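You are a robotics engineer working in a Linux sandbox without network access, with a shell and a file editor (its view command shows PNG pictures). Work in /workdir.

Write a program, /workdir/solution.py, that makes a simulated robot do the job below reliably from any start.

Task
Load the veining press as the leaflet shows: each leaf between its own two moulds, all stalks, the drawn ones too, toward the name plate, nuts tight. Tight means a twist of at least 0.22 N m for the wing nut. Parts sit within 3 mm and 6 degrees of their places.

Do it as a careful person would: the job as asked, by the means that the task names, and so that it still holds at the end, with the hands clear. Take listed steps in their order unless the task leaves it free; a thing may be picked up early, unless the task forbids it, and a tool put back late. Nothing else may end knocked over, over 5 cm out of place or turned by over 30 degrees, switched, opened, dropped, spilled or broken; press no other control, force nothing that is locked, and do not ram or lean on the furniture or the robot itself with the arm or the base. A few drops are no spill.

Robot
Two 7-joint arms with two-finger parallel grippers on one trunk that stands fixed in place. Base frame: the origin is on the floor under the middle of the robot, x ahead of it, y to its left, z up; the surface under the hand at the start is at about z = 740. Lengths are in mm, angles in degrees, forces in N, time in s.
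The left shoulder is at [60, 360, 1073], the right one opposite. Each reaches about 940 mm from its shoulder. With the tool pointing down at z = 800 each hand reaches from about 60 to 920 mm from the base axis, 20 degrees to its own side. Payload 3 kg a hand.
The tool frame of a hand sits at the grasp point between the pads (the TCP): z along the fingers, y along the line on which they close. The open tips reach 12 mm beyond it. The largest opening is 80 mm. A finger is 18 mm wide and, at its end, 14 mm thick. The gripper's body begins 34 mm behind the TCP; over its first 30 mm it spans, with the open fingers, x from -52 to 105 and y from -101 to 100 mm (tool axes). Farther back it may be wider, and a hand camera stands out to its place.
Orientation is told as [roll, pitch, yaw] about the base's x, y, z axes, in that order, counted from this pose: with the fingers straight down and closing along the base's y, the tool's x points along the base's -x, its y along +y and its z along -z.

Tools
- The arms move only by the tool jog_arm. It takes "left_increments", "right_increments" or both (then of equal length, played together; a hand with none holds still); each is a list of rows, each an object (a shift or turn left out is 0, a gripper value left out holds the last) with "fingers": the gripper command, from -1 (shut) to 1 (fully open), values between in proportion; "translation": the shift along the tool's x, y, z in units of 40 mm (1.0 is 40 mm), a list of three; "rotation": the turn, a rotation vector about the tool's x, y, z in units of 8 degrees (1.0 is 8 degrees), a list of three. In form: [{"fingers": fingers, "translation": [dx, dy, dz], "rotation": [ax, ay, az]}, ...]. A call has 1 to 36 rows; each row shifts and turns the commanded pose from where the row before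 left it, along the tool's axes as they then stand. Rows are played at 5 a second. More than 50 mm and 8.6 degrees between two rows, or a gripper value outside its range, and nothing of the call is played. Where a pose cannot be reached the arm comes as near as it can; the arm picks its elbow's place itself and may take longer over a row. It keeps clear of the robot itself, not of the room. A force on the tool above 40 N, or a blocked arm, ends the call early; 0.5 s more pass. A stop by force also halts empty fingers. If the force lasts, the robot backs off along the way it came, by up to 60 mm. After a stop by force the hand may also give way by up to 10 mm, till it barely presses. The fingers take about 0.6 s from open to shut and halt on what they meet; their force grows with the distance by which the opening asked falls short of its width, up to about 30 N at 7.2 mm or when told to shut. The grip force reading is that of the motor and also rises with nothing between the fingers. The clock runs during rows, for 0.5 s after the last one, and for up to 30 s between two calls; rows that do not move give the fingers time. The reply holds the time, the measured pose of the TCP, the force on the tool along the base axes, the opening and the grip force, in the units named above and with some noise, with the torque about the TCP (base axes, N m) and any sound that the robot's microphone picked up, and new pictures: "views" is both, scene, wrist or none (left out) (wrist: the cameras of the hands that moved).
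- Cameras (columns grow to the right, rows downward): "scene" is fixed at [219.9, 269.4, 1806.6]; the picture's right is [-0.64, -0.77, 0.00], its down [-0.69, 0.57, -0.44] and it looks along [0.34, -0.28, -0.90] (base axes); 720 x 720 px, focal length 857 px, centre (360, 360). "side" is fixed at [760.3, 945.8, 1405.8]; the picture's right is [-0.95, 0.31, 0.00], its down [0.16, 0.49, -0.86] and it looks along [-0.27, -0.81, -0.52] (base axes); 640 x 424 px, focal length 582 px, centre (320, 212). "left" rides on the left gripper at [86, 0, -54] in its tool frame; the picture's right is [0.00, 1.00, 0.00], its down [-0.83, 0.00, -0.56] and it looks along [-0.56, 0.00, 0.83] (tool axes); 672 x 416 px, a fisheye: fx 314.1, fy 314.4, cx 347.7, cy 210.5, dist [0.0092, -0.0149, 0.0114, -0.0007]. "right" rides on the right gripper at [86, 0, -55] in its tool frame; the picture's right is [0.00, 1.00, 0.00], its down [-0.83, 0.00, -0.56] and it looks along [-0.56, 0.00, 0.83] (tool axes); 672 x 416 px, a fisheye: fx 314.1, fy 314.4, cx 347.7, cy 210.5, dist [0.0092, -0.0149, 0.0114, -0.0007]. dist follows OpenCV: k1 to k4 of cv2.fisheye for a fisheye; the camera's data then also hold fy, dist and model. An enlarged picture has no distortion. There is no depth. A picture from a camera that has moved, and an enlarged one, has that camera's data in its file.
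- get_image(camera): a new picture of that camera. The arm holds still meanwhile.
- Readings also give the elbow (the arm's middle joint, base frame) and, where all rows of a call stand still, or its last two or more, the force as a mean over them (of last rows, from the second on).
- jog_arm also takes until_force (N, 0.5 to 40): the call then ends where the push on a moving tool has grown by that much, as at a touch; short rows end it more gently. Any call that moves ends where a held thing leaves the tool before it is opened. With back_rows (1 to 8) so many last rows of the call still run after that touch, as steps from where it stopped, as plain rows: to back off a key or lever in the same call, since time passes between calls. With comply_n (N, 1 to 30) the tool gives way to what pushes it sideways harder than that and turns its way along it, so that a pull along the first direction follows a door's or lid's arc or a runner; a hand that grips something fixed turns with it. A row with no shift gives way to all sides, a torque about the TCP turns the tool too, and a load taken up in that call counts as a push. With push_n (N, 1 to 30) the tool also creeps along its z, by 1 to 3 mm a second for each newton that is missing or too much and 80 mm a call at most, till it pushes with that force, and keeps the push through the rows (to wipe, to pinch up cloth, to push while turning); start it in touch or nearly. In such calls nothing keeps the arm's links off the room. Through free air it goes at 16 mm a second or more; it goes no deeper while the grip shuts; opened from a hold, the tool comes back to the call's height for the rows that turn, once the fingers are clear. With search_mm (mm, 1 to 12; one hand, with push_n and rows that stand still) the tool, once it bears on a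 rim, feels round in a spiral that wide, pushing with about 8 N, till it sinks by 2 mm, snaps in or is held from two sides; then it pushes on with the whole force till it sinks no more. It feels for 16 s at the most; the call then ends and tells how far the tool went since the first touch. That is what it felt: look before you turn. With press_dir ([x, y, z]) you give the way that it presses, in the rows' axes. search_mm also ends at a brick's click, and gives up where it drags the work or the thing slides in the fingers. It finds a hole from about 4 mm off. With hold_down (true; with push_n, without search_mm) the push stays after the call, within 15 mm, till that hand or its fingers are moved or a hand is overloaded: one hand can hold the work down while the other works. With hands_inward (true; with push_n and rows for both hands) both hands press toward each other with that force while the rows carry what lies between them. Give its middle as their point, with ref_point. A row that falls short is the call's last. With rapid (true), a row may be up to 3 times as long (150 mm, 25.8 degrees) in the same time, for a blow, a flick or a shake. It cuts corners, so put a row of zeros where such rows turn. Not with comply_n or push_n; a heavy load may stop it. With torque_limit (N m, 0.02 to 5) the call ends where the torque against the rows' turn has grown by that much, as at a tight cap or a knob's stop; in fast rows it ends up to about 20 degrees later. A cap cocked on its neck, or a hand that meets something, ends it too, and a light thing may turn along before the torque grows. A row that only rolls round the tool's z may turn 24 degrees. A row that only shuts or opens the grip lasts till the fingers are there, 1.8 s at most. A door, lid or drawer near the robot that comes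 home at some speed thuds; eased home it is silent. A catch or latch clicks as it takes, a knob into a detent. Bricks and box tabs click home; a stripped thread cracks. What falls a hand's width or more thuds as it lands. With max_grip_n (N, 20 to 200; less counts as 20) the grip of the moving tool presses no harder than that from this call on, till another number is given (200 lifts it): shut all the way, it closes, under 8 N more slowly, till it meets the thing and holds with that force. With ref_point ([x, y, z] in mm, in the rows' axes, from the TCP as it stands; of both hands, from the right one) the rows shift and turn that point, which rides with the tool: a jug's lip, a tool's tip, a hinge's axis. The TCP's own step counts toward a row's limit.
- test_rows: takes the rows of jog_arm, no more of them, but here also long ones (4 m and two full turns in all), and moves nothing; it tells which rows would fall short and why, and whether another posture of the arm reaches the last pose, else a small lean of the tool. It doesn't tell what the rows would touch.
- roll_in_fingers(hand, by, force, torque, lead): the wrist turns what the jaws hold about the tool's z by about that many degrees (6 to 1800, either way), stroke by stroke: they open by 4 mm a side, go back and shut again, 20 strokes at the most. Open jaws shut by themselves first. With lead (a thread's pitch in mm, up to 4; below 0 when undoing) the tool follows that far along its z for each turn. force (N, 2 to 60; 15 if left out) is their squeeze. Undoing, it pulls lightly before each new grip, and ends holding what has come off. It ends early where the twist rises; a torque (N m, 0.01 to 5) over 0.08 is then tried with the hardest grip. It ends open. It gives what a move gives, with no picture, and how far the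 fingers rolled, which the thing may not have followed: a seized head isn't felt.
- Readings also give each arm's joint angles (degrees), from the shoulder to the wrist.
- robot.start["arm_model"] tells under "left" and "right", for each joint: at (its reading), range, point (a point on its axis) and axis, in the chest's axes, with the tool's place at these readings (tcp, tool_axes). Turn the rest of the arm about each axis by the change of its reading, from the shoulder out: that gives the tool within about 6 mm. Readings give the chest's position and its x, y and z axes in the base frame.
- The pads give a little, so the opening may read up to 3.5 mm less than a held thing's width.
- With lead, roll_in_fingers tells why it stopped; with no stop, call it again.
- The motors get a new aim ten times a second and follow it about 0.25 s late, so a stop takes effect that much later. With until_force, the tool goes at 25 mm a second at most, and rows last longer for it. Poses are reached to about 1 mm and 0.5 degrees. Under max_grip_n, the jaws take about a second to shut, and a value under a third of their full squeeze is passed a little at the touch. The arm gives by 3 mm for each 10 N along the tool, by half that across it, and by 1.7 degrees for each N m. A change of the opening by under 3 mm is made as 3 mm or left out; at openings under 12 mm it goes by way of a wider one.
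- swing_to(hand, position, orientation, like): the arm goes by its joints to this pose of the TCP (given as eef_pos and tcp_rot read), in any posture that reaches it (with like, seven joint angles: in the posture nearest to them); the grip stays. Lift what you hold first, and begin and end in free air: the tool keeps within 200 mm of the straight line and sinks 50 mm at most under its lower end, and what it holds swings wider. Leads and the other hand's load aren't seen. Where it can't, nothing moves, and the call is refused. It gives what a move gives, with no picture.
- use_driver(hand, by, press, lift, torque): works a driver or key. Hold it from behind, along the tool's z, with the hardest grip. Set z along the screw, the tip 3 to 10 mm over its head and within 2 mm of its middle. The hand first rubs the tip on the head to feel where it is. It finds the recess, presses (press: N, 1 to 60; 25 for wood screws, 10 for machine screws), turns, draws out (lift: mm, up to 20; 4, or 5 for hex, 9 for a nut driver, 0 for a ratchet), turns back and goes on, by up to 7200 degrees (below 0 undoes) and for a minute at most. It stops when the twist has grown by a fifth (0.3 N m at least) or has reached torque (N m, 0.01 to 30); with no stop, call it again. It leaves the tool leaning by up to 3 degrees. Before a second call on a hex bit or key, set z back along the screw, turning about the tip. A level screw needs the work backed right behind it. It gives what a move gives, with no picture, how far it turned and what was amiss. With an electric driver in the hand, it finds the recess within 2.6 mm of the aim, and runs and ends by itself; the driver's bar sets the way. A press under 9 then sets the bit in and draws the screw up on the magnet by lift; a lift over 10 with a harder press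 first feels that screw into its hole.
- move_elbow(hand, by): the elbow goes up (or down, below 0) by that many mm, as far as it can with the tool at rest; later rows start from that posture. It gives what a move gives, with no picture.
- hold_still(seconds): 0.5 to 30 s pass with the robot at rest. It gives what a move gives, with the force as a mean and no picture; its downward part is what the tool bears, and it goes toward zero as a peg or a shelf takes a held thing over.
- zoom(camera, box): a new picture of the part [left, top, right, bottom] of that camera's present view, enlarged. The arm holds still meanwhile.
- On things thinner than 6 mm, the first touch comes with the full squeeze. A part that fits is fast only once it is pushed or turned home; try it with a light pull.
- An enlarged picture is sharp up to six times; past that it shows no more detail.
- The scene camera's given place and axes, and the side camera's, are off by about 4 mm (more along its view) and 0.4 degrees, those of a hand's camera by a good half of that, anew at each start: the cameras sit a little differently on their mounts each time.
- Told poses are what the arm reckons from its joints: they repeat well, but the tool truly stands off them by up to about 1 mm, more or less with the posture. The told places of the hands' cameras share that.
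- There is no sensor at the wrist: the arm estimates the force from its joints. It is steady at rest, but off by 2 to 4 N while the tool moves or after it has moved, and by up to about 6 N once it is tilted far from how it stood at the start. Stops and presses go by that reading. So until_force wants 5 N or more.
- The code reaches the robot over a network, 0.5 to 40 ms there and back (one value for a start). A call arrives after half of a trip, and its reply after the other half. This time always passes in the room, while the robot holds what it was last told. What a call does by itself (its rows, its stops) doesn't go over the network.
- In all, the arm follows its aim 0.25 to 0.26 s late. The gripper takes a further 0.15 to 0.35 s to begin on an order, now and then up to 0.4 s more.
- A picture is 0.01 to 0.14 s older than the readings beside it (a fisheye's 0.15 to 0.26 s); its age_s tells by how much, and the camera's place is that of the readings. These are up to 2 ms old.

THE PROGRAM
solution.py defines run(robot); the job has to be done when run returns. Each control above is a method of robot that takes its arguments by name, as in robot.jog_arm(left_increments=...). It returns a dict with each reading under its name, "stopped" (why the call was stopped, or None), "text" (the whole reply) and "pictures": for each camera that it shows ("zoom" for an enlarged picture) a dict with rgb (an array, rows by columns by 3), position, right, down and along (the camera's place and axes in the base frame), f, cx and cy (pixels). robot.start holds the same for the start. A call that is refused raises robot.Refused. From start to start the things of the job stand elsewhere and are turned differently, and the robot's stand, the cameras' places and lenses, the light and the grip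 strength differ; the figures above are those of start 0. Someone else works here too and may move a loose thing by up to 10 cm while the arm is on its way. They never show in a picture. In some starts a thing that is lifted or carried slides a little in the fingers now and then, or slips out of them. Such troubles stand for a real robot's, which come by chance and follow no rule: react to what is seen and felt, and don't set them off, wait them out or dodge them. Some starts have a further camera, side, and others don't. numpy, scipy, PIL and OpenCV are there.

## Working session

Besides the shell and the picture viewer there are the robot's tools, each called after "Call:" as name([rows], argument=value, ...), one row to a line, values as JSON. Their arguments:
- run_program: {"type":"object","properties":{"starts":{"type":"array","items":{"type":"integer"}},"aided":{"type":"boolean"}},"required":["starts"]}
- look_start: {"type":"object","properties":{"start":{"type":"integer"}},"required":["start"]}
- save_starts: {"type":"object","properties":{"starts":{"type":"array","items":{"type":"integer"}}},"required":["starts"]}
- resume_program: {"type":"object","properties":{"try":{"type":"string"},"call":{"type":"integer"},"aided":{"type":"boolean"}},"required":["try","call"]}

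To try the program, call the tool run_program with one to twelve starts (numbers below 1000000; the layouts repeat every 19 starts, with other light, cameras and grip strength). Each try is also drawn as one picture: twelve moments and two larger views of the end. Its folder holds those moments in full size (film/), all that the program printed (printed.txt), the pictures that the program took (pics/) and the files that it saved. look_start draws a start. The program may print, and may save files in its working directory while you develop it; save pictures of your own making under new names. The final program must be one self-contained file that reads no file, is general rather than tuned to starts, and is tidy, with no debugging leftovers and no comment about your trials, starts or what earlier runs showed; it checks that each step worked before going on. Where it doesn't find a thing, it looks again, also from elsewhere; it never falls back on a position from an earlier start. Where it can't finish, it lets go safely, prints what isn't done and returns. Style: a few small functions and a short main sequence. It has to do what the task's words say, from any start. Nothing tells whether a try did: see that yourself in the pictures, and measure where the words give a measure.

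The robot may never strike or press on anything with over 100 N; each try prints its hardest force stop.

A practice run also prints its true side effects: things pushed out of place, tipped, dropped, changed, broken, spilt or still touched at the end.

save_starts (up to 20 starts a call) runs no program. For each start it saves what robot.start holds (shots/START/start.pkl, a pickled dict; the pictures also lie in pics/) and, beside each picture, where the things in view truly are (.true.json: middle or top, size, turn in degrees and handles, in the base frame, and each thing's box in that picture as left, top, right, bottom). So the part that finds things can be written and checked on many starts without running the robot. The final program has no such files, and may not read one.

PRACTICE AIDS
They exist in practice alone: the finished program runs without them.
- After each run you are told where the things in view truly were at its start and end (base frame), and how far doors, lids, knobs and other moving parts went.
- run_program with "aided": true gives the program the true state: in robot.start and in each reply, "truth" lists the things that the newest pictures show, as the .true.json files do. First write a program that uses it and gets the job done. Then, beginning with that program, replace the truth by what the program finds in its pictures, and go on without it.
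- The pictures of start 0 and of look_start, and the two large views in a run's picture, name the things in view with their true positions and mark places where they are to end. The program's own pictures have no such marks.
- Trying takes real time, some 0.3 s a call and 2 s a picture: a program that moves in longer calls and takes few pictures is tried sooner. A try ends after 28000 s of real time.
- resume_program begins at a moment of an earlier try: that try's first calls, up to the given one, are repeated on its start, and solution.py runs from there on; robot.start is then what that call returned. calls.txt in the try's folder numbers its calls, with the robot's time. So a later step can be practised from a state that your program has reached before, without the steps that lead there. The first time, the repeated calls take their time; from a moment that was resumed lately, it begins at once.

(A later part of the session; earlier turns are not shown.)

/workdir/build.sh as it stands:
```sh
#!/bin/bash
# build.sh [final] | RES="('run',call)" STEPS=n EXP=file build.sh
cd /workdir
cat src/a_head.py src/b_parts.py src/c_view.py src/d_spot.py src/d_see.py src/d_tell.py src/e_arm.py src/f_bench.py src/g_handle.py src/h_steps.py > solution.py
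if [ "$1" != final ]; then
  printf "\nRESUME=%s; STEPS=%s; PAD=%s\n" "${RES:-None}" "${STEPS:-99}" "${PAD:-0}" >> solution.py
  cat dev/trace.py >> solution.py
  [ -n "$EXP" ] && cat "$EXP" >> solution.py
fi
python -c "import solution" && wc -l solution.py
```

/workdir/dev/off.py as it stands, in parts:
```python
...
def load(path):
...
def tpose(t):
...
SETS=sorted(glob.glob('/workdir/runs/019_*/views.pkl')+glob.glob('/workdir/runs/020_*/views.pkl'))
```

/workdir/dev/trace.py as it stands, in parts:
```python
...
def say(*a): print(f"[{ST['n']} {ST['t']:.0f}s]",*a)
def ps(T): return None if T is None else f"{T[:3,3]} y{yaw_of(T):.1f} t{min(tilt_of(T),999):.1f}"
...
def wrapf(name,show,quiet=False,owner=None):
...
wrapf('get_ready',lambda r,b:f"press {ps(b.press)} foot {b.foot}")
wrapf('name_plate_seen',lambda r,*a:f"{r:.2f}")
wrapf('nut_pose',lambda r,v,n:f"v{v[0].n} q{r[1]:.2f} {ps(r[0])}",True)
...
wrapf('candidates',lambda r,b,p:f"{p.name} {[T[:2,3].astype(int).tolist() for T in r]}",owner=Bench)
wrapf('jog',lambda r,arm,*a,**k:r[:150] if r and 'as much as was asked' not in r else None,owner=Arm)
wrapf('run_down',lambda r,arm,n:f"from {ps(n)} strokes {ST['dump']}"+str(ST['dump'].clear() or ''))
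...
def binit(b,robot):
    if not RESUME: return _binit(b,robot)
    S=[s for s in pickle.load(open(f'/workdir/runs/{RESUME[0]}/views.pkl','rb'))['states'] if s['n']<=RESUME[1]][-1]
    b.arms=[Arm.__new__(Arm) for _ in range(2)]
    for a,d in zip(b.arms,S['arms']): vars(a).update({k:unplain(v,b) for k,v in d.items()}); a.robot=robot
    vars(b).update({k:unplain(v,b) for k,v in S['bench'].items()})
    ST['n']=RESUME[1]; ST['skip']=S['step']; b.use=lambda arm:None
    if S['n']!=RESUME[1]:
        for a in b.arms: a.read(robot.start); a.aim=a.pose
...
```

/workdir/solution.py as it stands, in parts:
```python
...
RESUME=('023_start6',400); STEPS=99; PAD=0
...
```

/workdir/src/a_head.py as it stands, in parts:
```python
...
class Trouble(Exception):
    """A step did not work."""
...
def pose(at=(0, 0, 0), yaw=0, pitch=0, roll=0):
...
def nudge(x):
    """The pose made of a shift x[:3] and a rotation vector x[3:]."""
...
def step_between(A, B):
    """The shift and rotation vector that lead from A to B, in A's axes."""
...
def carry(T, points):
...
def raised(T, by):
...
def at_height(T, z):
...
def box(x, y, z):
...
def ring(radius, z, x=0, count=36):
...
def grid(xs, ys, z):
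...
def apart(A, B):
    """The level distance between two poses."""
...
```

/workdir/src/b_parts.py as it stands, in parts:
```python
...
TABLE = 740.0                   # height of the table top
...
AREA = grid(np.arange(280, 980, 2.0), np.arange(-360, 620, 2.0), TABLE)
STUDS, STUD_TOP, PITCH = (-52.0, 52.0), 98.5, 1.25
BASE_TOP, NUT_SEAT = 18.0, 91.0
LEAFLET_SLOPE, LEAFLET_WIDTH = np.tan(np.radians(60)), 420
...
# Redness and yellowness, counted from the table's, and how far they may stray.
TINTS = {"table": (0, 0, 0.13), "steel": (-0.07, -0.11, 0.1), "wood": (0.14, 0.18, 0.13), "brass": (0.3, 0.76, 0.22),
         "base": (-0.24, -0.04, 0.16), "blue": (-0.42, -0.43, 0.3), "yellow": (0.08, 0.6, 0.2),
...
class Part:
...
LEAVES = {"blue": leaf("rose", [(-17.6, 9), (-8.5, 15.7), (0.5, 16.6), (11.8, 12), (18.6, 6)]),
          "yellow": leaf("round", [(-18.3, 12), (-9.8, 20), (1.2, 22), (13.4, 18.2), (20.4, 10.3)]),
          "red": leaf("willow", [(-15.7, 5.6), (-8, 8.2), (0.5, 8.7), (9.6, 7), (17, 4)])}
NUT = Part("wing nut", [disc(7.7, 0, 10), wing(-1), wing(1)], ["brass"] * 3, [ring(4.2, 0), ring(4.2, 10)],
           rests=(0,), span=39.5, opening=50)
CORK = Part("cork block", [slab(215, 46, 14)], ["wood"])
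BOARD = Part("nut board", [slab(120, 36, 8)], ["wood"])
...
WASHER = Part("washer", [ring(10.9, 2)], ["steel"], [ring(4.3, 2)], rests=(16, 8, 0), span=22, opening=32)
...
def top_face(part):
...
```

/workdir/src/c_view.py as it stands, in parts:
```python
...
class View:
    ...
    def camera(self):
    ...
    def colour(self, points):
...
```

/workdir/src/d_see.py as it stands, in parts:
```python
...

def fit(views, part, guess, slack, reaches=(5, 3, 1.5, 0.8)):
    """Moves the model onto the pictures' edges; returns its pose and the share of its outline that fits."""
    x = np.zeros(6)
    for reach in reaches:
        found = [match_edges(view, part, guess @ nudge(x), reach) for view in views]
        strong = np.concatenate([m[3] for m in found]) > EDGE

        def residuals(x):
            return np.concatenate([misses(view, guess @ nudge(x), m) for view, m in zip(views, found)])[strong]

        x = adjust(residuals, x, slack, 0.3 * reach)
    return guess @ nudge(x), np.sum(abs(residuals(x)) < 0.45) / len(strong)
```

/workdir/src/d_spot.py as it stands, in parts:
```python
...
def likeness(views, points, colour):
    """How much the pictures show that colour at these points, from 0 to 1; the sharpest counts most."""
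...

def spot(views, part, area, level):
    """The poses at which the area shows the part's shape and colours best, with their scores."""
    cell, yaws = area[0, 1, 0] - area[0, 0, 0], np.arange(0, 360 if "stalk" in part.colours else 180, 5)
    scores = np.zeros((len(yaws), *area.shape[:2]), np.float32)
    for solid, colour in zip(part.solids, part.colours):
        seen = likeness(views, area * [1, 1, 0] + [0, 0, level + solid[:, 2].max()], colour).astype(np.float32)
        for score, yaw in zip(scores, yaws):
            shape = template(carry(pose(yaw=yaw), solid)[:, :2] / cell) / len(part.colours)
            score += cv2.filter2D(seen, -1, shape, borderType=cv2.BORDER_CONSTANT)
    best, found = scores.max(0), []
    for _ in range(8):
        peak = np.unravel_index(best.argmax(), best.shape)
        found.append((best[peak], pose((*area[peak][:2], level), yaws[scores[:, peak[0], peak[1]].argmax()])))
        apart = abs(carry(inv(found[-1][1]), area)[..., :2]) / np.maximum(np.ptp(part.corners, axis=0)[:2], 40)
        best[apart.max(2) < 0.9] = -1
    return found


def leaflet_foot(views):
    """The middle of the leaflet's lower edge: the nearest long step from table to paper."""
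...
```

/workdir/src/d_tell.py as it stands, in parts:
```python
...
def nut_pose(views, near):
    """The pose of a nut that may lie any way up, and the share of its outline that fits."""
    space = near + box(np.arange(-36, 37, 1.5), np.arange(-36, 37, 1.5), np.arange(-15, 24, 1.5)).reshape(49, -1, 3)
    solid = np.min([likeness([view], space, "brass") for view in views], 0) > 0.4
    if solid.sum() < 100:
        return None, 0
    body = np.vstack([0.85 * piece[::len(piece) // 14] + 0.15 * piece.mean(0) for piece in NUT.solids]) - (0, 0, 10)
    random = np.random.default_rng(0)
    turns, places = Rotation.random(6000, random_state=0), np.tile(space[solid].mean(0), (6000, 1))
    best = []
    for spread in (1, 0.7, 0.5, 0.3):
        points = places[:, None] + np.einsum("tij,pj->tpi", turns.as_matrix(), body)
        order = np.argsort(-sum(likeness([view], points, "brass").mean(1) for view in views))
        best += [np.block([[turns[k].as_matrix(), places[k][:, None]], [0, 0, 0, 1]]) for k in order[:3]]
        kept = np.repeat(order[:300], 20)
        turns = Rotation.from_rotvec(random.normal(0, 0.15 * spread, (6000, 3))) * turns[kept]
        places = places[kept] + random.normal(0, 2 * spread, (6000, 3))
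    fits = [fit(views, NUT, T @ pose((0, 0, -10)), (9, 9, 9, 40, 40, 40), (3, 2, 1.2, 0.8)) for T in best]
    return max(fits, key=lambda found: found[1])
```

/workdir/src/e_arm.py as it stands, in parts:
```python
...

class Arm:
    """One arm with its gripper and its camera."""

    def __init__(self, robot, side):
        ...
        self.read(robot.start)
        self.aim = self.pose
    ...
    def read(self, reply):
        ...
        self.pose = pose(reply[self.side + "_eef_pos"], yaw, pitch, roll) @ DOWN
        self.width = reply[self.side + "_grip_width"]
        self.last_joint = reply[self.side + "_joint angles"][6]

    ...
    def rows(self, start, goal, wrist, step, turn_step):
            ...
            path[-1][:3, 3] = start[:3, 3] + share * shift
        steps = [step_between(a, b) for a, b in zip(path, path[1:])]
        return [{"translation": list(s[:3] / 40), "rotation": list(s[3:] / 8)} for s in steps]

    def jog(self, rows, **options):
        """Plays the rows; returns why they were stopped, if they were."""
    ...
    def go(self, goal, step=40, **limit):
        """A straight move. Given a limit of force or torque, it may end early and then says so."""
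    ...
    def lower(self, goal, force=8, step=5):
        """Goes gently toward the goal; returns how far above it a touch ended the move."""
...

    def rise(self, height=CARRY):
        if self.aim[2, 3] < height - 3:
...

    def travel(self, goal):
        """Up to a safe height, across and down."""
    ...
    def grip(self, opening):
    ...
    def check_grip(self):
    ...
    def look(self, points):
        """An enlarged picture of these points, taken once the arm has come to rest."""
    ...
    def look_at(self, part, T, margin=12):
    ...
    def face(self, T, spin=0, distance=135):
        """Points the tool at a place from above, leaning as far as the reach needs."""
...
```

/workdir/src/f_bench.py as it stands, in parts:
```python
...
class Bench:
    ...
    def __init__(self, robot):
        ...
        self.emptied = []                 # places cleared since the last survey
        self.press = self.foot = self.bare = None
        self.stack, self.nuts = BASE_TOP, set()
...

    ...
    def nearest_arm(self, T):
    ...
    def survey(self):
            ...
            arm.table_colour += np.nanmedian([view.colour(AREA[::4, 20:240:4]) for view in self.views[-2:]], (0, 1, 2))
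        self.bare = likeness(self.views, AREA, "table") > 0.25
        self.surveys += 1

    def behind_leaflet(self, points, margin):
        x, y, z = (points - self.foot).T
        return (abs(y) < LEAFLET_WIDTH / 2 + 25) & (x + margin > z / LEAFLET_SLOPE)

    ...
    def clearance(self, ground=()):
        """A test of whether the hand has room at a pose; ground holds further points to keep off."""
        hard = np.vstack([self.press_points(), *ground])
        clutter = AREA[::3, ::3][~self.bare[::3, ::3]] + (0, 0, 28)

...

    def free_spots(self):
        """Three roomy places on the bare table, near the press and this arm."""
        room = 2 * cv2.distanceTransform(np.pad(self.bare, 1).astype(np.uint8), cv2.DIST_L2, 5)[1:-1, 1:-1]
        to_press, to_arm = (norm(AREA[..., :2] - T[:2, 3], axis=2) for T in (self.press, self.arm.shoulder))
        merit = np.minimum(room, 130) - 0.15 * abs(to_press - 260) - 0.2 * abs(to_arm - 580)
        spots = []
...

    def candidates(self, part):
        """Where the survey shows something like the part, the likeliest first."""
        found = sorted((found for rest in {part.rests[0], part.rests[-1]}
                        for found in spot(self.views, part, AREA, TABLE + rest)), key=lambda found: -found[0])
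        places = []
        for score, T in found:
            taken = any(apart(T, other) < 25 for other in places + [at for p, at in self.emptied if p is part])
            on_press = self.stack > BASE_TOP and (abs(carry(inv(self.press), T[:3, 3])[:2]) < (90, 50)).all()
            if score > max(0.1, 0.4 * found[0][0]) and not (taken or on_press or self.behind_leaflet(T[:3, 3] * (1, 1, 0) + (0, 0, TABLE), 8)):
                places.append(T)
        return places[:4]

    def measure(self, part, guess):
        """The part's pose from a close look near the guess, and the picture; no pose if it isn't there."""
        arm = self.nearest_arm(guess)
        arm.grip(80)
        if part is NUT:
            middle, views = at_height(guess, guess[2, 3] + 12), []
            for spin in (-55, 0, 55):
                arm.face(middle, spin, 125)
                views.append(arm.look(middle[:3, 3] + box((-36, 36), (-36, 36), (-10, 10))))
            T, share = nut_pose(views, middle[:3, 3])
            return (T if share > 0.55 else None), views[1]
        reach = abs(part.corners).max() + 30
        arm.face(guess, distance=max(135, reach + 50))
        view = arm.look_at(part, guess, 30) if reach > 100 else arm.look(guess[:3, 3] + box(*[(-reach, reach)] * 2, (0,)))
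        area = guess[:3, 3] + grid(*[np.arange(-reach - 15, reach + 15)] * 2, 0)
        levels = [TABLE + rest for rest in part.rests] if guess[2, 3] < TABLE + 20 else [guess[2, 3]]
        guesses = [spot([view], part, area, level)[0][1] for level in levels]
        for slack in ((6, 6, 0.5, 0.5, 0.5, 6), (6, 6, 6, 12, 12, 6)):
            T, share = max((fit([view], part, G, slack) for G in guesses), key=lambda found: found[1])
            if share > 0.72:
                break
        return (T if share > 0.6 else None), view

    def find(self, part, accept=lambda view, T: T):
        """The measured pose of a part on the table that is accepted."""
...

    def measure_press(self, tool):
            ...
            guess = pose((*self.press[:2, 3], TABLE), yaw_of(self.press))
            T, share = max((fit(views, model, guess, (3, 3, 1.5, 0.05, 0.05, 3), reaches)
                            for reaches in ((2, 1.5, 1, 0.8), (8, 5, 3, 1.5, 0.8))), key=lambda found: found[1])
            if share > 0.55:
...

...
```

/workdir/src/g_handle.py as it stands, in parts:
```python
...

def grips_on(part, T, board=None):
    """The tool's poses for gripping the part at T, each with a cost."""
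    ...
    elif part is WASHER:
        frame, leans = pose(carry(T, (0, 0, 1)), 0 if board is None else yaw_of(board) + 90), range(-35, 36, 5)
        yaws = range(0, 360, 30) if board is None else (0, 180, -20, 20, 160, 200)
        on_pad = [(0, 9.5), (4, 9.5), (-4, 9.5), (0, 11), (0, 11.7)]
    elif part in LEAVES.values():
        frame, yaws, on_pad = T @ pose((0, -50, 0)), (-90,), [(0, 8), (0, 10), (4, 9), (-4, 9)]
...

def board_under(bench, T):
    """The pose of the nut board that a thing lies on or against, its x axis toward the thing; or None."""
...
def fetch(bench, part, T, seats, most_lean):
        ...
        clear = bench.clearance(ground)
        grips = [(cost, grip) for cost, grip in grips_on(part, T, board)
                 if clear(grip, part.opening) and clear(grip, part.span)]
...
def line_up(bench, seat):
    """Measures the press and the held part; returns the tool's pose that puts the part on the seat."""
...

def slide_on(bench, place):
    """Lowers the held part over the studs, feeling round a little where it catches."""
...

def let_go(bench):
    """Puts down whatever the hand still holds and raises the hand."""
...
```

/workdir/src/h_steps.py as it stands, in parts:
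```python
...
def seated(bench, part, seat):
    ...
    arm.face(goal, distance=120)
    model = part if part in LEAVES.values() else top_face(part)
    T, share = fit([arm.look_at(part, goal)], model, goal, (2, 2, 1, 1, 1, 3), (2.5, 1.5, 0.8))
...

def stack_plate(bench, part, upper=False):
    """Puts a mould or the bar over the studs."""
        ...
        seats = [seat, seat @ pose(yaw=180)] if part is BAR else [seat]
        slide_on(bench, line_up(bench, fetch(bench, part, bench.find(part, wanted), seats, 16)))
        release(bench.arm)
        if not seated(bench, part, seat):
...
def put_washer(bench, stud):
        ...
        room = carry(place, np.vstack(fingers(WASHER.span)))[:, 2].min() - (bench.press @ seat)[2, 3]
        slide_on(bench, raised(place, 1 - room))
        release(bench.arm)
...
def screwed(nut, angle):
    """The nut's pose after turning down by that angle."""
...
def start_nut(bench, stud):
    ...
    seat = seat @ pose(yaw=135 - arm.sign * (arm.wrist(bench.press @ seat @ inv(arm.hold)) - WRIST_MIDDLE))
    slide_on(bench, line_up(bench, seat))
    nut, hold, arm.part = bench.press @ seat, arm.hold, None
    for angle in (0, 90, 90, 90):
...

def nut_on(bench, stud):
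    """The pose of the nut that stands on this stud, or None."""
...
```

View /tmp/a.png

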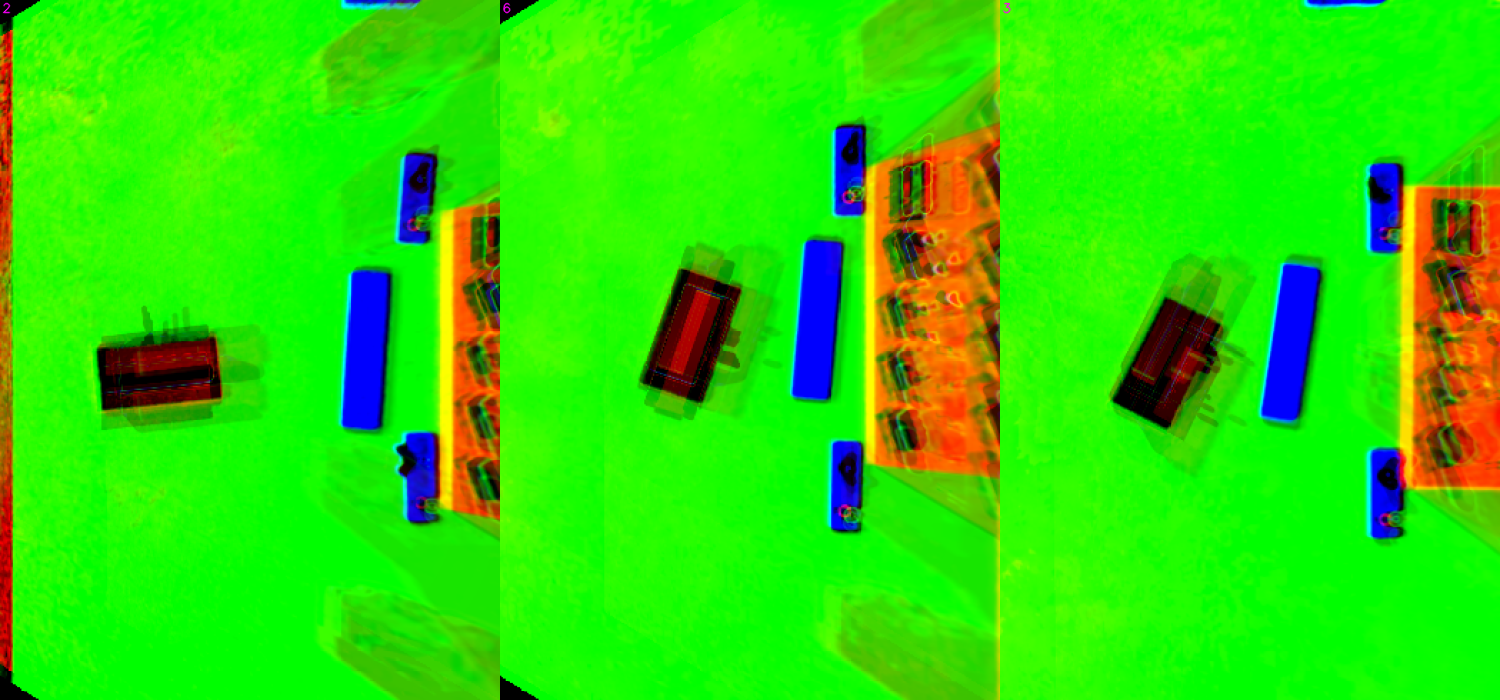

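```bash
cd /workdir/dev && cat > q3.py <<'E'
from off import *
CAL=pickle.load(open('cal2.pkl','rb'))
print(len(SETS))
for path in SETS:
    V,truth,arms=load(path); S=[v for v in V if v.tag[0]=='survey']
    for a in arms.values(): a.mount_error=nudge(CAL[path,a.side])
    out=[]
    for t in truth:
        if t['name'] in('washer','press bar'):
            T=tpose(t); P=carry(T,ring(7.7,2) if t['name']=='washer' else grid(np.arange(-35,36,5),(-8,0,8),12).reshape(-1,3))[None]
            C=[(v.focal/norm(T[:3,3]-v.camera[:3,3]),np.median(v.colour(P),(0,1))) for v in S]
            C=sorted([c for c in C if np.isfinite(c[1]).all()],key=lambda c:-c[0])
            out.append(f"{t['name'][:3]} {C[0][1]}" if C else 'none')
    F=leaflet_foot(S); P=F+grid((5,7),np.arange(-190,190,5),0)
    print(path[18:29],*out,'paper',np.nanmedian([v.colour(P) for v in S],(0,1,2)))
E
python q3.py
```

```text
13
start20/vie pre [-0.05 -0.12 -0.09] was [-0.02 -0.09 -0.11] was [-0.01 -0.08 -0.16] paper [-0.04 -0.08  0.03]
start21/vie pre [-0.05 -0.12 -0.15] was [ 0.02 -0.03 -0.18] was [ 0.03 -0.01 -0.19] paper [-0.03 -0.08 -0.  ]
start22/vie pre [-0.05 -0.11 -0.1 ] was [ 0.06  0.01 -0.22] was [ 0.01 -0.06 -0.13] paper [-0.04 -0.09  0.01]
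start25/vie pre [-0.06 -0.13  0.04] was [-0.02 -0.09 -0.09] was [ 0.   -0.05 -0.09] paper [-0.04 -0.08 -0.05]
start26/vie pre [-0.05 -0.11 -0.12] was [-0.02 -0.07 -0.13] was [-0.02 -0.09 -0.13] paper [-0.04 -0.09  0.04]
start27/vie pre [-0.05 -0.12 -0.09] was [-0.02 -0.09 -0.14] was [-0.02 -0.09 -0.07] paper [-0.04 -0.08  0.03]
start28/vie pre [-0.05 -0.11 -0.15] was [-0.02 -0.07 -0.13] was [ 0.02 -0.05 -0.16] paper [-0.04 -0.08  0.  ]
start30/vie pre [-0.06 -0.11 -0.1 ] was [ 0.04 -0.03 -0.17] was [-0.01 -0.08 -0.11] paper [-0.04 -0.09  0.06]
start32/vie pre [-0.04 -0.1  -0.11] was [-0.   -0.06 -0.17] was [ 0.02 -0.05 -0.19] paper [-0.04 -0.08  0.04]
start33/vie pre [-0.05 -0.11 -0.07] was [-0.01 -0.08 -0.15] was [-0.02 -0.09 -0.07] paper [-0.04 -0.08  0.07]
start34/vie pre [-0.05 -0.11 -0.12] was [-0.03 -0.09 -0.17] was [-0.03 -0.09 -0.08] paper [-0.04 -0.08  0.03]
start36/vie pre [-0.04 -0.1  -0.11] was [-0.02 -0.09 -0.17] was [-0.   -0.07 -0.12] paper [-0.04 -0.08  0.03]
start38/vie pre [-0.04 -0.1  -0.11] was [-0.03 -0.09 -0.16] was [-0.02 -0.08 -0.17] paper [-0.04 -0.08  0.04]
```

```bash
cd /workdir && python - <<'E'
def sub(path,a,b):
    s=open(path).read(); assert s.count(a)==1,(path,a,s.count(a)); open(path,'w').write(s.replace(a,b))
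def between(path,a,b,new):
    s=open(path).read(); i=s.index(a); j=s.index(b,i) if b else len(s); open(path,'w').write(s[:i]+new+s[j:])
sub('src/b_parts.py','BASE_TOP, NUT_SEAT = 18.0, 91.0','BASE_TOP, BAR_TOP, NUT_SEAT = 18.0, 90.0, 91.0')
sub('src/b_parts.py','"steel": (-0.07, -0.11, 0.1)','"steel": (-0.06, -0.12, 0.1)')
sub('src/b_parts.py','''           rests=(0,), span=39.5''','''           span=39.5''')
sub('src/d_spot.py','def spot(views, part, area, level):','def spot(views, part, area, level, allowed=True):')
sub('src/d_spot.py','best, found = scores.max(0), []','best, found = scores.max(0) * allowed, []')
sub('src/d_spot.py','''        apart = abs(carry(inv(found[-1][1]), area)[..., :2]) / np.maximum(np.ptp(part.corners, axis=0)[:2], 40)
        best[apart.max(2) < 0.9] = -1''','''        size = np.maximum(np.ptp(part.corners, axis=0)[:2], 40)
        best[(abs(carry(inv(found[-1][1]), area)[..., :2]) < 0.9 * size).all(2)] = -1''')
sub('src/d_see.py','''def fit(views''','''def best_fit(fits):
    return max(fits, key=lambda found: found[1])


def fit(views''')
sub('src/d_tell.py','''    fits = [fit(views, NUT, T @ pose((0, 0, -10)), (9, 9, 9, 40, 40, 40), (3, 2, 1.2, 0.8)) for T in best]
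    return max(fits, key=lambda found: found[1])''','''    return best_fit(fit(views, NUT, T @ pose((0, 0, -10)), (9, 9, 9, 40, 40, 40), (3, 2, 1.2, 0.8)) for T in best)''')
# arm
sub('src/e_arm.py','''    def rise(self''','''    def press_down(self, rows, force, **options):
        """Plays the rows while the tool pushes straight down."""
        self.jog(rows, push_n=force, press_dir=list(-self.pose[2, :3]), **options)
        self.aim = self.pose

    def rise(self''')
sub('src/e_arm.py','''        self.width = reply''','''        self.force = np.array(reply[self.side + "_force"])
        self.width = reply''')
# bench
sub('src/f_bench.py','self.press = self.foot = self.bare = None','self.press = self.foot = None     # the base\'s pose, and the middle of the leaflet\'s lower edge\n        self.room, self.boards = None, []  # over the area: the distance to the nearest thing')
between('src/f_bench.py','        self.bare = likeness','    def behind_leaflet','''        bare = np.pad(likeness(self.views, AREA, "table") > 0.25, 1)
        self.room = 2 * cv2.distanceTransform(bare.astype(np.uint8), cv2.DIST_L2, 5)[1:-1, 1:-1]
        self.surveys += 1
        if self.stack == BAR_TOP:
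            self.measure_boards()

    def measure_boards(self):
        """Finds the two nut boards. The close pictures join the survey, in which a washer hardly shows."""
        self.boards = []
        for guess in self.candidates(BOARD):
            arm = self.nearest_arm(guess)
            arm.face(guess, distance=170)
            self.views.append(arm.look_at(BOARD, guess, 40))
            T, share = best_fit(fit(self.views[-1:], BOARD, guess @ pose((0, y, 0)), (6, 6, 0.3, 0.1, 0.1, 6))
                                for y in range(-15, 16, 5))
            if share > 0.7:
                self.boards.append(T)
            if len(self.boards) == 2:
                break

''')
sub('src/f_bench.py','AREA[::3, ::3][~self.bare[::3, ::3]]','AREA[::3, ::3][self.room[::3, ::3] == 0]')
sub('src/f_bench.py','''        room = 2 * cv2.distanceTransform(np.pad(self.bare, 1).astype(np.uint8), cv2.DIST_L2, 5)[1:-1, 1:-1]
''','')
sub('src/f_bench.py','np.minimum(room, 130)','np.minimum(self.room, 130)')
between('src/f_bench.py','    def candidates','    def find','''    def candidates(self, part):
        """Where the survey shows something like the part on the table, the likeliest first."""
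        allowed = np.maximum.accumulate(self.room > 12, axis=1) & ~self.behind_leaflet(AREA, 8)
        allowed &= AREA[..., 0] < self.foot[0] + 50
        allowed &= (abs(carry(inv(self.press), AREA)[..., :2]) > (90, 50)).any(2)
        found = [found for rest in {part.rests[0], part.rests[-1]}
                 for found in spot(self.views, part, AREA, TABLE + rest, allowed)]
        found.sort(key=lambda found: -found[0])
        places, emptied = [], [T for taken, T in self.emptied if taken is part]
        for score, T in found:
            if score > max(0.1, 0.4 * found[0][0]) and all(apart(T, other) > 25 for other in places + emptied):
                places.append(T)
        return places[:5]

    def measure(self, part, guess):
        """The part's pose from a close look near the guess, and a picture; no pose if it isn't there."""
        arm, views = self.nearest_arm(guess), []
        reach = abs(part.corners).max() + 25
        middle = raised(guess, part.top / 2)
        arm.grip(80)
        for spin in {NUT: (-55, 0, 55), WASHER: (-35, 35)}.get(part, (0,)):
            arm.face(middle, spin, max(125, reach + 50))
            views.append(arm.look(middle[:3, 3] + box((-reach, reach), (-reach, reach), (0,))))
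        if part is NUT:
            T, share = nut_pose(views, middle[:3, 3])
            return (T if share > 0.55 else None), views[0]
        area = guess[:3, 3] + grid(*[np.arange(-reach - 15, reach + 15)] * 2, 0)
        levels = [TABLE + rest for rest in part.rests] if guess[2, 3] < TABLE + 20 else [guess[2, 3]]
        guesses = [spot(views, part, area, level)[0][1] for level in levels]
        for slack in ((6, 6, 1, 0.5, 0.5, 6), (6, 6, 6, 12, 12, 6)):
            T, share = best_fit(fit(views, part, G, slack) for G in guesses)
            if share > 0.8:
                break
        return (T if share > 0.65 else None), views[0]

''')
sub('src/f_bench.py','''            T, share = max((fit(views, model, guess, (3, 3, 1.5, 0.05, 0.05, 3), reaches)
                            for reaches in ((2, 1.5, 1, 0.8), (8, 5, 3, 1.5, 0.8))), key=lambda found: found[1])''','''            T, share = best_fit(fit(views, model, guess, (3, 3, 1.5, 0.05, 0.05, 3), reaches)
                                for reaches in ((2, 1.5, 1, 0.8), (8, 5, 3, 1.5, 0.8)))''')
# handle
sub('src/g_handle.py','def grips_on(part, T, board=None):','def grips_on(part, T):')
between('src/g_handle.py','        frame, leans = pose(carry(T, (0, 0, 1))','    elif part in LEAVES','''        frame, yaws, leans = pose(carry(T, (0, 0, 1))), range(0, 360, 15), range(-35, 36, 5)
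        on_pad = [(0, 8.5), (4, 8.5), (-4, 8.5), (0, 10), (0, 11.7)]
''')
between('src/g_handle.py','def board_under','        grips = [(cost','''def board_points(bench, part, T):
    """Points on the nut boards, each with a peg for the nut and a rib for the washer."""
    shapes = [grid(np.linspace(-60, 60, 81), np.linspace(-18, 18, 25), 8.5).reshape(-1, 3),
              grid(np.linspace(-40, -32, 5), np.linspace(-17, 17, 18), 16).reshape(-1, 3),
              *(ring(3.5, z, 25, 12) for z in (11, 14, 17))]
    for board in bench.boards:
        wrong_way = (carry(inv(board), T[:3, 3])[0] > 0) != (part is NUT)
        yield carry(board @ pose(yaw=180 * wrong_way), np.vstack(shapes))


def fetch(bench, part, T, seats, most_lean):
    """Lifts the part at T in a grip that suits one of its seats on the press; returns that seat."""
    for _ in range(5):
        clear = bench.clearance(board_points(bench, part, T))
''')
sub('src/g_handle.py','grips_on(part, T, board)','grips_on(part, T)')
between('src/g_handle.py','def slide_on','def let_go','''def slide_on(bench, place, play):
    """Lowers the held part over the studs to within the play of its place, feeling round where it catches."""
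    arm = bench.arm
    entry = bench.press[2, 3] + STUD_TOP - (place @ arm.hold)[2, 3]
    arm.travel(raised(place, entry + 14))
    for height in (entry + 4, entry + 3):
        arm.go(raised(place, height), 5)
    for _ in range(3):
        if arm.lower(at_height(arm.aim, place[2, 3]), step=3) > 1:
            arm.press_down([{}] * 3, 8, search_mm=4)
        if arm.pose[2, 3] < place[2, 3] + play:
            return arm.check_grip()
    raise Trouble(f"the {arm.part.name} does not go onto the studs")


''')
# steps
between('src/h_steps.py','    model = part if part','def stack_plate','''    model, enough = part if part in LEAVES.values() else top_face(part), 0.6
    if part is WASHER:                    # steel on steel: only the near side of its rim shows
        model, enough = Part(part.name, part.solids, part.colours), 0.2
    T, share = fit([arm.look_at(part, goal)], model, goal, (2, 2, 1, 1, 1, 3), (2.5, 1.5, 0.8))
    return share > enough and (abs(step_between(goal, T)) < (2.5, 2.5, 2.5, 4, 4, 4)).all()


''')
sub('src/h_steps.py','seats, 16)))\n        release','seats, 16)), 4)\n        release')
sub('src/h_steps.py','slide_on(bench, raised(place, 1 - room))','slide_on(bench, raised(place, 1 - room), 2)')
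between('src/h_steps.py','    slide_on(bench, line_up(bench, seat))\n    nut, hold','def nut_on','''    slide_on(bench, line_up(bench, seat), 1.8)
    turn = step_between(inv(arm.hold), pose(yaw=-8) @ inv(arm.hold))
    arm.press_down([as_row(turn)] * 34, 5)
    nut = screwed(bench.press @ seat, 272)
    arm.go(raised(arm.aim, 5), 2)
    say('pull', arm.force, ps(arm.pose @ arm.hold), ps(nut))
    if arm.force[2] > -4:
        raise Trouble("the nut has not taken the thread")
    arm.go(nut @ inv(arm.hold), 2)
    arm.part = None
    return nut


''')
sub('src/e_arm.py','''        steps = [step_between(a, b) for a, b in zip(path, path[1:])]
        return [{"translation": list(s[:3] / 40), "rotation": list(s[3:] / 8)} for s in steps]''','''        return [as_row(step_between(a, b)) for a, b in zip(path, path[1:])]''')
sub('src/e_arm.py','''class Arm:''','''def as_row(step):
    return {"translation": list(step[:3] / 40), "rotation": list(step[3:] / 8)}


class Arm:''')
E
python - <<'E'
s=open('/workdir/dev/trace.py').read()
s=s.replace("    ST['n']=RESUME[1];","    if 'bare' in vars(b): b.room=2*cv2.distanceTransform(np.pad(b.bare,1).astype(np.uint8),cv2.DIST_L2,5)[1:-1,1:-1]; b.boards=[]; del b.bare\n    ST['n']=RESUME[1];")
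s=s.replace("wrapf('jog'","wrapf('press_down',lambda r,arm,*a,**k:f'{k} to {arm.pose[:3,3]} w{arm.width}',owner=Arm)\nwrapf('jog'")
s=s.replace("r[:150] if r and 'as much as was asked' not in r","r[:150] if r and 'as much as was asked' not in r and 'it sank and' not in r")
s=s.replace("wrapf('name_plate_seen'","wrapf('measure_boards',lambda r,b:str([ps(T) for T in b.boards]),True,Bench)\nwrapf('measure',lambda r,b,p,g:f'{p.name} v{r[1].n} {ps(r[0])} q{max([f[2] for f in r[1].rec[\"fits\"]] or [0]):.2f}',True,Bench)\nwrapf('name_plate_seen'")
open('/workdir/dev/trace.py','w').write(s)
E
RES="('023_start6',485)" ./build.sh
```

```text
1257 solution.py
```

Call:
resume_program(try="023_start6", call=485, aided=true)

```text
start 6: the program ran to its end; ended at 683 s after 15 calls; force stops 0; side effects: none; picture: runs/025_start6/film.png
truly, at the start (base frame, mm): veining press base middle [545.0, 110.0, 789.0], turned 109.0 degrees; blue lower mould middle [509.0, 326.0, 745.0], turned -83.0 degrees; wired rose leaf middle [708.0, 13.0, 755.0], turned -85.0 degrees; blue upper mould middle [680.0, -119.0, 745.0], turned -102.0 degrees; yellow lower mould middle [683.0, 305.0, 745.0], turned -93.0 degrees; wired round leaf middle [695.0, 160.0, 755.0], turned -85.0 degrees; yellow upper mould middle [407.0, -149.0, 745.0], turned -114.0 degrees; red lower mould middle [389.0, 208.0, 745.0], turned -103.0 degrees; wired willow leaf middle [702.0, 86.0, 755.0], turned -85.0 degrees; red upper mould middle [563.0, -165.0, 745.0], turned -65.0 degrees; press bar middle [509.0, -24.0, 746.0], turned 175.0 degrees; washer middle [760.0, 355.0, 757.0], turned -88.0 degrees; washer middle [766.0, -84.0, 757.0], turned -90.0 degrees; wing nut middle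 [761.0, 294.0, 759.0], turned -88.0 degrees; wing nut middle [766.0, -145.0, 759.0], turned -90.0 degrees; red rose pick middle [677.0, -427.0, 769.0], turned -90.0 degrees
truly, at the end (base frame, mm): veining press base middle [545.0, 110.0, 789.0], turned 109.0 degrees; blue lower mould middle [546.0, 110.0, 763.0], turned 109.0 degrees; wired rose leaf middle [565.0, 117.0, 766.0], turned 109.0 degrees; blue upper mould middle [545.0, 109.0, 773.0], turned 109.0 degrees; yellow lower mould middle [545.0, 110.0, 783.0], turned 109.0 degrees; wired round leaf middle [565.0, 117.0, 786.0], turned 109.0 degrees; yellow upper mould middle [545.0, 111.0, 793.0], turned 109.0 degrees; red lower mould middle [546.0, 110.0, 803.0], turned 109.0 degrees; wired willow leaf middle [563.0, 116.0, 807.0], turned 109.0 degrees; red upper mould middle [546.0, 111.0, 814.0], turned 109.0 degrees; press bar middle [545.0, 110.0, 825.0], turned 109.0 degrees; washer middle [760.0, 355.0, 757.0], turned -88.0 degrees; washer middle [766.0, -84.0, 757.0], turned -90.0 degrees; wing nut middle [761.0, 294.0, 759.0], turned -88.0 degrees; wing nut middle [766.0, -145.0, 759.0], turned -90.0 degrees
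[485 0s] ===== 11 survey
Traceback (most recent call last):
  File "solution.py", line 1253, in run
    try: _run(Proxy(robot))
         ~~~~^^^^^^^^^^^^^^
  File "solution.py", line 1139, in run
    insist(bench, *steps[0][1:])
    ~~~~~~^^^^^^^^^^^^^^^^^^^^^^
  File "solution.py", line 1238, in insist
    _insist(bench,step,*d)
    ~~~~~~~^^^^^^^^^^^^^^^
  File "solution.py", line 1119, in insist
    return step(bench, *details)
  File "solution.py", line 608, in survey
    self.measure_boards()
    ~~~~~~~~~~~~~~~~~~~^^
  File "solution.py", line 1170, in g
    try: r=f(*a,**k)
           ~^^^^^^^^
  File "solution.py", line 613, in measure_boards
    for guess in self.candidates(BOARD):
                 ~~~~~~~~~~~~~~~^^^^^^^
  File "solution.py", line 1170, in g
    try: r=f(*a,**k)
           ~^^^^^^^^
  File "solution.py", line 661, in candidates
    allowed = np.maximum.accumulate(self.room > 12, axis=1) & ~self.behind_leaflet(AREA, 8)
              ~~~~~~~~~~~~~~~~~~~~~~~~~~~~~~~~~~~~~~~~~~~~~~^~~~~~~~~~~~~~~~~~~~~~~~~~~~~~~
ValueError: operands could not be broadcast together with shapes (490,350) (350,490) 
END real 10 s
```

```bash
cd /workdir && sed -i 's/x, y, z = (points - self.foot).T/x, y, z = np.moveaxis(points - self.foot, -1, 0)/' src/f_bench.py && RES="('023_start6',485)" ./build.sh
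```

```text
1257 solution.py
```

Call:
resume_program(try="023_start6", call=485, aided=true)

```text
start 6: the program ran to its end; ended at 1293 s after 525 calls; force stops 1, the hardest at 120 N; side effects: none; picture: runs/026_start6/film.png
truly, at the start (base frame, mm): veining press base middle [545.0, 110.0, 789.0], turned 109.0 degrees; blue lower mould middle [509.0, 326.0, 745.0], turned -83.0 degrees; wired rose leaf middle [708.0, 13.0, 755.0], turned -85.0 degrees; blue upper mould middle [680.0, -119.0, 745.0], turned -102.0 degrees; yellow lower mould middle [683.0, 305.0, 745.0], turned -93.0 degrees; wired round leaf middle [695.0, 160.0, 755.0], turned -85.0 degrees; yellow upper mould middle [407.0, -149.0, 745.0], turned -114.0 degrees; red lower mould middle [389.0, 208.0, 745.0], turned -103.0 degrees; wired willow leaf middle [702.0, 86.0, 755.0], turned -85.0 degrees; red upper mould middle [563.0, -165.0, 745.0], turned -65.0 degrees; press bar middle [509.0, -24.0, 746.0], turned 175.0 degrees; washer middle [760.0, 355.0, 757.0], turned -88.0 degrees; washer middle [766.0, -84.0, 757.0], turned -90.0 degrees; wing nut middle [761.0, 294.0, 759.0], turned -88.0 degrees; wing nut middle [766.0, -145.0, 759.0], turned -90.0 degrees; red rose pick middle [677.0, -427.0, 769.0], turned -90.0 degrees
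truly, at the end (base frame, mm): veining press base middle [545.0, 110.0, 789.0], turned 109.0 degrees; blue lower mould middle [546.0, 110.0, 763.0], turned 109.0 degrees; blue upper mould middle [545.0, 109.0, 773.0], turned 109.0 degrees; yellow lower mould middle [545.0, 110.0, 783.0], turned 109.0 degrees; wired round leaf middle [565.0, 117.0, 786.0], turned 109.0 degrees; yellow upper mould middle [545.0, 111.0, 793.0], turned 109.0 degrees; red lower mould middle [546.0, 110.0, 803.0], turned 109.0 degrees; wired willow leaf middle [563.0, 116.0, 806.0], turned 108.0 degrees; red upper mould middle [546.0, 111.0, 813.0], turned 109.0 degrees; press bar middle [546.0, 110.0, 824.0], turned 110.0 degrees; washer middle [562.0, 61.0, 831.0], turned -140.0 degrees; washer middle [552.0, -145.0, 741.0], turned -23.0 degrees; wing nut middle [761.0, 294.0, 759.0], turned -89.0 degrees; wing nut middle [766.0, -145.0, 759.0], turned -90.0 degrees; cork block middle [719.0, 88.0, 747.0], turned -85.0 degrees; leaflet middle [895.0, 80.0, 873.0], turned -90.0 degrees
s nut board [[760, -118], [754, 320], [708, 138], [718, 30], [742, 182]]
[835 1057s] measure_boards ['[761.3 318.8 739.9] y-268.8 t0.0']
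[839 1062s]   fit washer v58 q0.19 [533.5 160.4 829.5] y-250.9 t1.0 d [-0.4 -4.3 -0.3  1.  -0.  -0.1]
[839 1062s] candidates washer [[550, -148], [846, -284], [794, 70], [794, 150], [794, 228]]
[850 1078s] measure washer v59 [ 549.6 -147.5  740.5] y5.0 t0.1 q1.00
[851 1078s] plan 24 grips: right grip [ 549.6 -147.5  753.2] y60.0 t0.0 w-37 goal [529.3 159.4 835. ] y49.2 t0.0 w-56 lean 0
[857 1084s]   fit washer v61 q1.00 [ 549.5 -147.8  741.1] y5.0 t0.4 d [-0.1 -0.3  0.5  0.2 -0.2  0. ]
Setback: the washer is not in the fingers
[878 1112s] candidates nut board [[754, 320], [706, 140], [714, 32], [758, -120], [740, 184]]
[891 1131s] measure_boards ['[761.6 319.  740. ] y-268.7 t0.0', '[ 766.3 -120.5  739.9] y-270.0 t0.0']
[895 1136s]   fit washer v70 q0.18 [531.8 162.2 829.9] y-250.6 t0.6 d [ 1.8 -3.3  0.1  0.6  0.2  0.2]
[895 1136s] candidates washer [[550, -148], [850, -290], [794, 146], [794, 70]]
[905 1148s] measure washer v71 [ 549.9 -147.4  740. ] y5.0 t0.2 q1.00
[906 1148s] plan 24 grips: right grip [ 549.9 -147.4  752.7] y15.0 t0.0 w8 goal [529.3 159.4 835. ] y79.2 t0.0 w-41 lean 0
[912 1156s]   fit washer v73 q1.00 [ 549.4 -147.3  741. ] y5.0 t0.7 d [-0.5  0.1  1.   0.1 -0.5  0. ]
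Setback: the washer is not in the fingers
[933 1184s] candidates nut board [[754, 320], [706, 138], [760, -118], [716, 30], [740, 182]]
[950 1212s] measure_boards ['[761.4 319.  740. ] y-268.7 t0.0']
[954 1216s]   fit washer v83 q0.20 [533.5 160.6 829.4] y-250.9 t1.0 d [-0.2 -4.4 -0.3  1.   0.  -0.1]
[954 1216s] candidates washer [[550, -144], [794, 70], [794, 148]]
[965 1232s] measure washer v84 [ 549.6 -142.8  740. ] y5.0 t0.2 q1.00
[966 1232s] plan 24 grips: right grip [ 549.6 -142.8  752.7] y45.0 t0.0 w-21 goal [529.3 159.4 835. ] y49.2 t0.0 w-41 lean 0
[972 1238s]   fit washer v86 q1.00 [ 549.2 -143.   740.9] y5.0 t0.6 d [-0.4 -0.1  0.9  0.3 -0.3 -0. ]
[975 1242s] jog stopped in row 1 (right hand): the force on the tool passed its limit at 120 N (the readings are from after the stop); the commanded pose is now the m
Setback: the washer is not in the fingers
[993 1267s] candidates nut board [[754, 320], [760, -118], [716, 36], [706, 144], [740, 182]]
[1010 1293s] measure_boards ['[761.5 319.1 739.9] y-268.7 t0.0']
Stopped: too many setbacks. Not done: washer, wing nut, wing nut, last check of a nut, last check of a nut
END real 399 s
```

```bash
cd /workdir && cut -c1-190 runs/026_start6/printed.txt | head -60; grep -n "^9[67][0-9] " runs/026_start6/calls.txt | cut -c1-100
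```

```text
[485 0s] ===== 11 survey
[500 683s] candidates nut board [[750, 318], [758, -118], [716, 36], [706, 144], [740, 182]]
[508 698s] measure_boards ['[761.5 318.5 739.9] y-268.5 t0.0', '[ 766.4 -120.2  739.9] y-270.0 t0.0']
[508 698s] ===== 12 put_washer -52.0
[508 698s] candidates washer [[768, 356], [776, -78], [794, 72]]
[519 714s] measure washer v10 [759.9 354.5 756.6] y0.0 t0.2 q1.00
[520 714s] plan 491 grips: left grip [759.9 354.5 766.1] y-30.0 t0.0 w-30 goal [562.4  61.  836.2] y-40.8 t0.0 w-40 lean 0
[526 724s]   fit washer v12 q1.00 [759.3 354.7 757.3] y0.0 t0.6 d [-0.6  0.2  0.7 -0.2 -0.4  0. ]
[531 732s] take washer w 20.2
[537 738s]   fit press v13 q0.80 [546.4 110.3 739.8] y-250.8 t0.0 d [-0.1 -1.  -0.2  0.   0.  -0. ]
[537 738s]   fit press v13 q0.78 [546.7 110.4 739.7] y-250.9 t0.0 d [-0.1 -1.4 -0.3  0.   0.  -0.1]
[539 740s]   fit washer v15 q1.00 [473.1  74.4 880.8] y-41.0 t0.1 d [-0.3  0.7 -0.4  0.1  0.3  0. ]
[544 746s] lower touch 5.5 at [564.2  59.3 848.4] aim [563.8  60.2 842.9]
[545 750s] press_down {'search_mm': 4} to [562.5  61.3 842.3] w19.5
[552 759s]   fit washer v16 q0.44 [562.5  61.3 830. ] y-250.9 t0.1 d [ 0.4  0.9  0.2 -0.  -0.1 -0. ]
[552 759s] ===== 13 put_washer 52.0
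[552 759s] candidates washer [[776, -78], [794, 72]]
[563 777s] measure washer v17 [765.9 -84.4 756.8] y0.0 t0.2 q1.00
[605 777s] plan 322 grips: none
[606 777s] plan 322 grips: right grip [765.9 -84.4 766.3] y15.0 t0.0 w6 goal [ 528. -148.  745.] y60.0 t0.0 w-51 lean 0
[612 788s]   fit washer v19 q1.00 [765.7 -84.2 757.5] y0.0 t0.6 d [-0.2  0.2  0.7  0.1 -0.3  0. ]
[617 796s] take washer w 19.5
[619 797s]   fit washer v20 q0.66 [763.8 -83.7 874.5] y-0.2 t5.4 d [-2.1 -2.6  0.2  1.7 -4.5 -0.3]
[635 821s] measure washer v21 [ 529.4 -146.3  740.2] y5.0 t0.2 q1.00
[652 825s] plan 24 grips: left grip [ 529.4 -146.3  752.9] y-90.0 t0.0 w-43 goal [529.3 159.4 835. ] y19.2 t0.0 w-53 lean 0
[657 833s]   fit washer v23 q1.00 [ 529.2 -145.6  741. ] y5.0 t0.5 d [-0.2  0.7  0.9 -0.5  0.1  0. ]
Setback: the washer is not in the fingers
[678 861s] candidates nut board [[754, 320], [706, 140], [716, 32], [758, -120], [740, 184]]
[692 882s] measure_boards ['[761.3 318.9 739.9] y-268.7 t0.0', '[ 766.5 -120.2  740. ] y-270.0 t0.0']
[694 885s]   short right [  22.3 -116.    13.6    0.4   -1.8    9.7] [529.3 159.4 949.8] y47.9 t0.0
[696 886s]   fit washer v32 q0.37 [531.  162.7 831.2] y-250.9 t1.0 d [ 2.5 -2.7  1.4 -0.4 -1.  -0.1]
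[696 886s] candidates washer [[550, -148], [842, -278], [794, 148], [794, 70], [794, 230]]
[706 899s] measure washer v33 [ 549.7 -147.4  740.2] y5.0 t0.2 q1.00
[717 903s] plan 24 grips: left grip [ 549.7 -147.4  752.9] y-90.0 t0.0 w-44 goal [529.3 159.4 835. ] y19.2 t0.0 w-53 lean 0
[722 912s]   fit washer v35 q1.00 [ 549.5 -147.   741.1] y5.0 t0.5 d [-0.2  0.4  1.  -0.6  0.1  0. ]
Setback: the washer is not in the fingers
[743 940s] candidates nut board [[708, 138], [754, 320], [760, -118], [716, 30], [742, 182]]
[761 970s] measure_boards ['[761.3 318.8 740. ] y-268.7 t0.0']
[765 975s]   fit washer v45 q0.16 [533.3 160.4 829.6] y-250.8 t0.9 d [-0.4 -4.1 -0.2  0.9  0.   0. ]
[765 975s] candidates washer [[552, -148], [794, 70], [794, 148], [794, 230]]
[776 990s] measure washer v46 [ 550.3 -147.5  740.3] y5.0 t0.2 q1.00
[793 995s] plan 24 grips: left grip [ 550.3 -147.5  753. ] y-150.0 t0.0 w-104 goal [529.3 159.4 835. ] y79.2 t0.0 w-53 lean 0
[798 1004s]   fit washer v48 q1.00 [ 551.  -147.   740.9] y5.0 t0.2 d [ 0.7  0.4  0.7 -0.2  0.4 -0. ]
Setback: the washer is not in the fingers
[819 1036s] candidates nut board [[760, -118], [754, 320], [708, 138], [718, 30], [742, 182]]
[835 1057s] measure_boards ['[761.3 318.8 739.9] y-268.8 t0.0']
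[839 1062s]   fit washer v58 q0.19 [533.5 160.4 829.5] y-250.9 t1.0 d [-0.4 -4.3 -0.3  1.  -0.  -0.1]
[839 1062s] candidates washer [[550, -148], [846, -284], [794, 70], [794, 150], [794, 228]]
[850 1078s] measure washer v59 [ 549.6 -147.5  740.5] y5.0 t0.1 q1.00
[851 1078s] plan 24 grips: right grip [ 549.6 -147.5  753.2] y60.0 t0.0 w-37 goal [529.3 159.4 835. ] y49.2 t0.0 w-56 lean 0
[857 1084s]   fit washer v61 q1.00 [ 549.5 -147.8  741.1] y5.0 t0.4 d [-0.1 -0.3  0.5  0.2 -0.2  0. ]
Setback: the washer is not in the fingers
[878 1112s] candidates nut board [[754, 320], [706, 140], [714, 32], [758, -120], [740, 184]]
[891 1131s] measure_boards ['[761.6 319.  740. ] y-268.7 t0.0', '[ 766.3 -120.5  739.9] y-270.0 t0.0']
[895 1136s]   fit washer v70 q0.18 [531.8 162.2 829.9] y-250.6 t0.6 d [ 1.8 -3.3  0.1  0.6  0.2  0.2]
[895 1136s] candidates washer [[550, -148], [850, -290], [794, 146], [794, 70]]
[905 1148s] measure washer v71 [ 549.9 -147.4  740. ] y5.0 t0.2 q1.00
[906 1148s] plan 24 grips: right grip [ 549.9 -147.4  752.7] y15.0 t0.0 w8 goal [529.3 159.4 835. ] y79.2 t0.0 w-41 lean 0
[912 1156s]   fit washer v73 q1.00 [ 549.4 -147.3  741. ] y5.0 t0.7 d [-0.5  0.1  1.   0.1 -0.5  0. ]
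Setback: the washer is not in the fingers
960:960 1225.6 s zoom
961:961 1226.8 s jog_arm
962:962 1229.5 s jog_arm
963:963 1230.6 s jog_arm
964:964 1231.7 s hold_still
965:965 1231.7 s zoom
966:966 1232.1 s test_rows
967:967 1233.6 s jog_arm
968:968 1234.8 s jog_arm
969:969 1236.1 s jog_arm
970:970 1237.4 s jog_arm
971:971 1238.5 s hold_still
972:972 1238.5 s zoom
973:973 1239.7 s jog_arm
974:974 1241.5 s jog_arm
975:975 1242.5 s jog_arm
976:976 1243.6 s jog_arm
977:977 1244.9 s jog_arm
978:978 1247.1 s jog_arm
979:979 1248.8 s jog_arm
```

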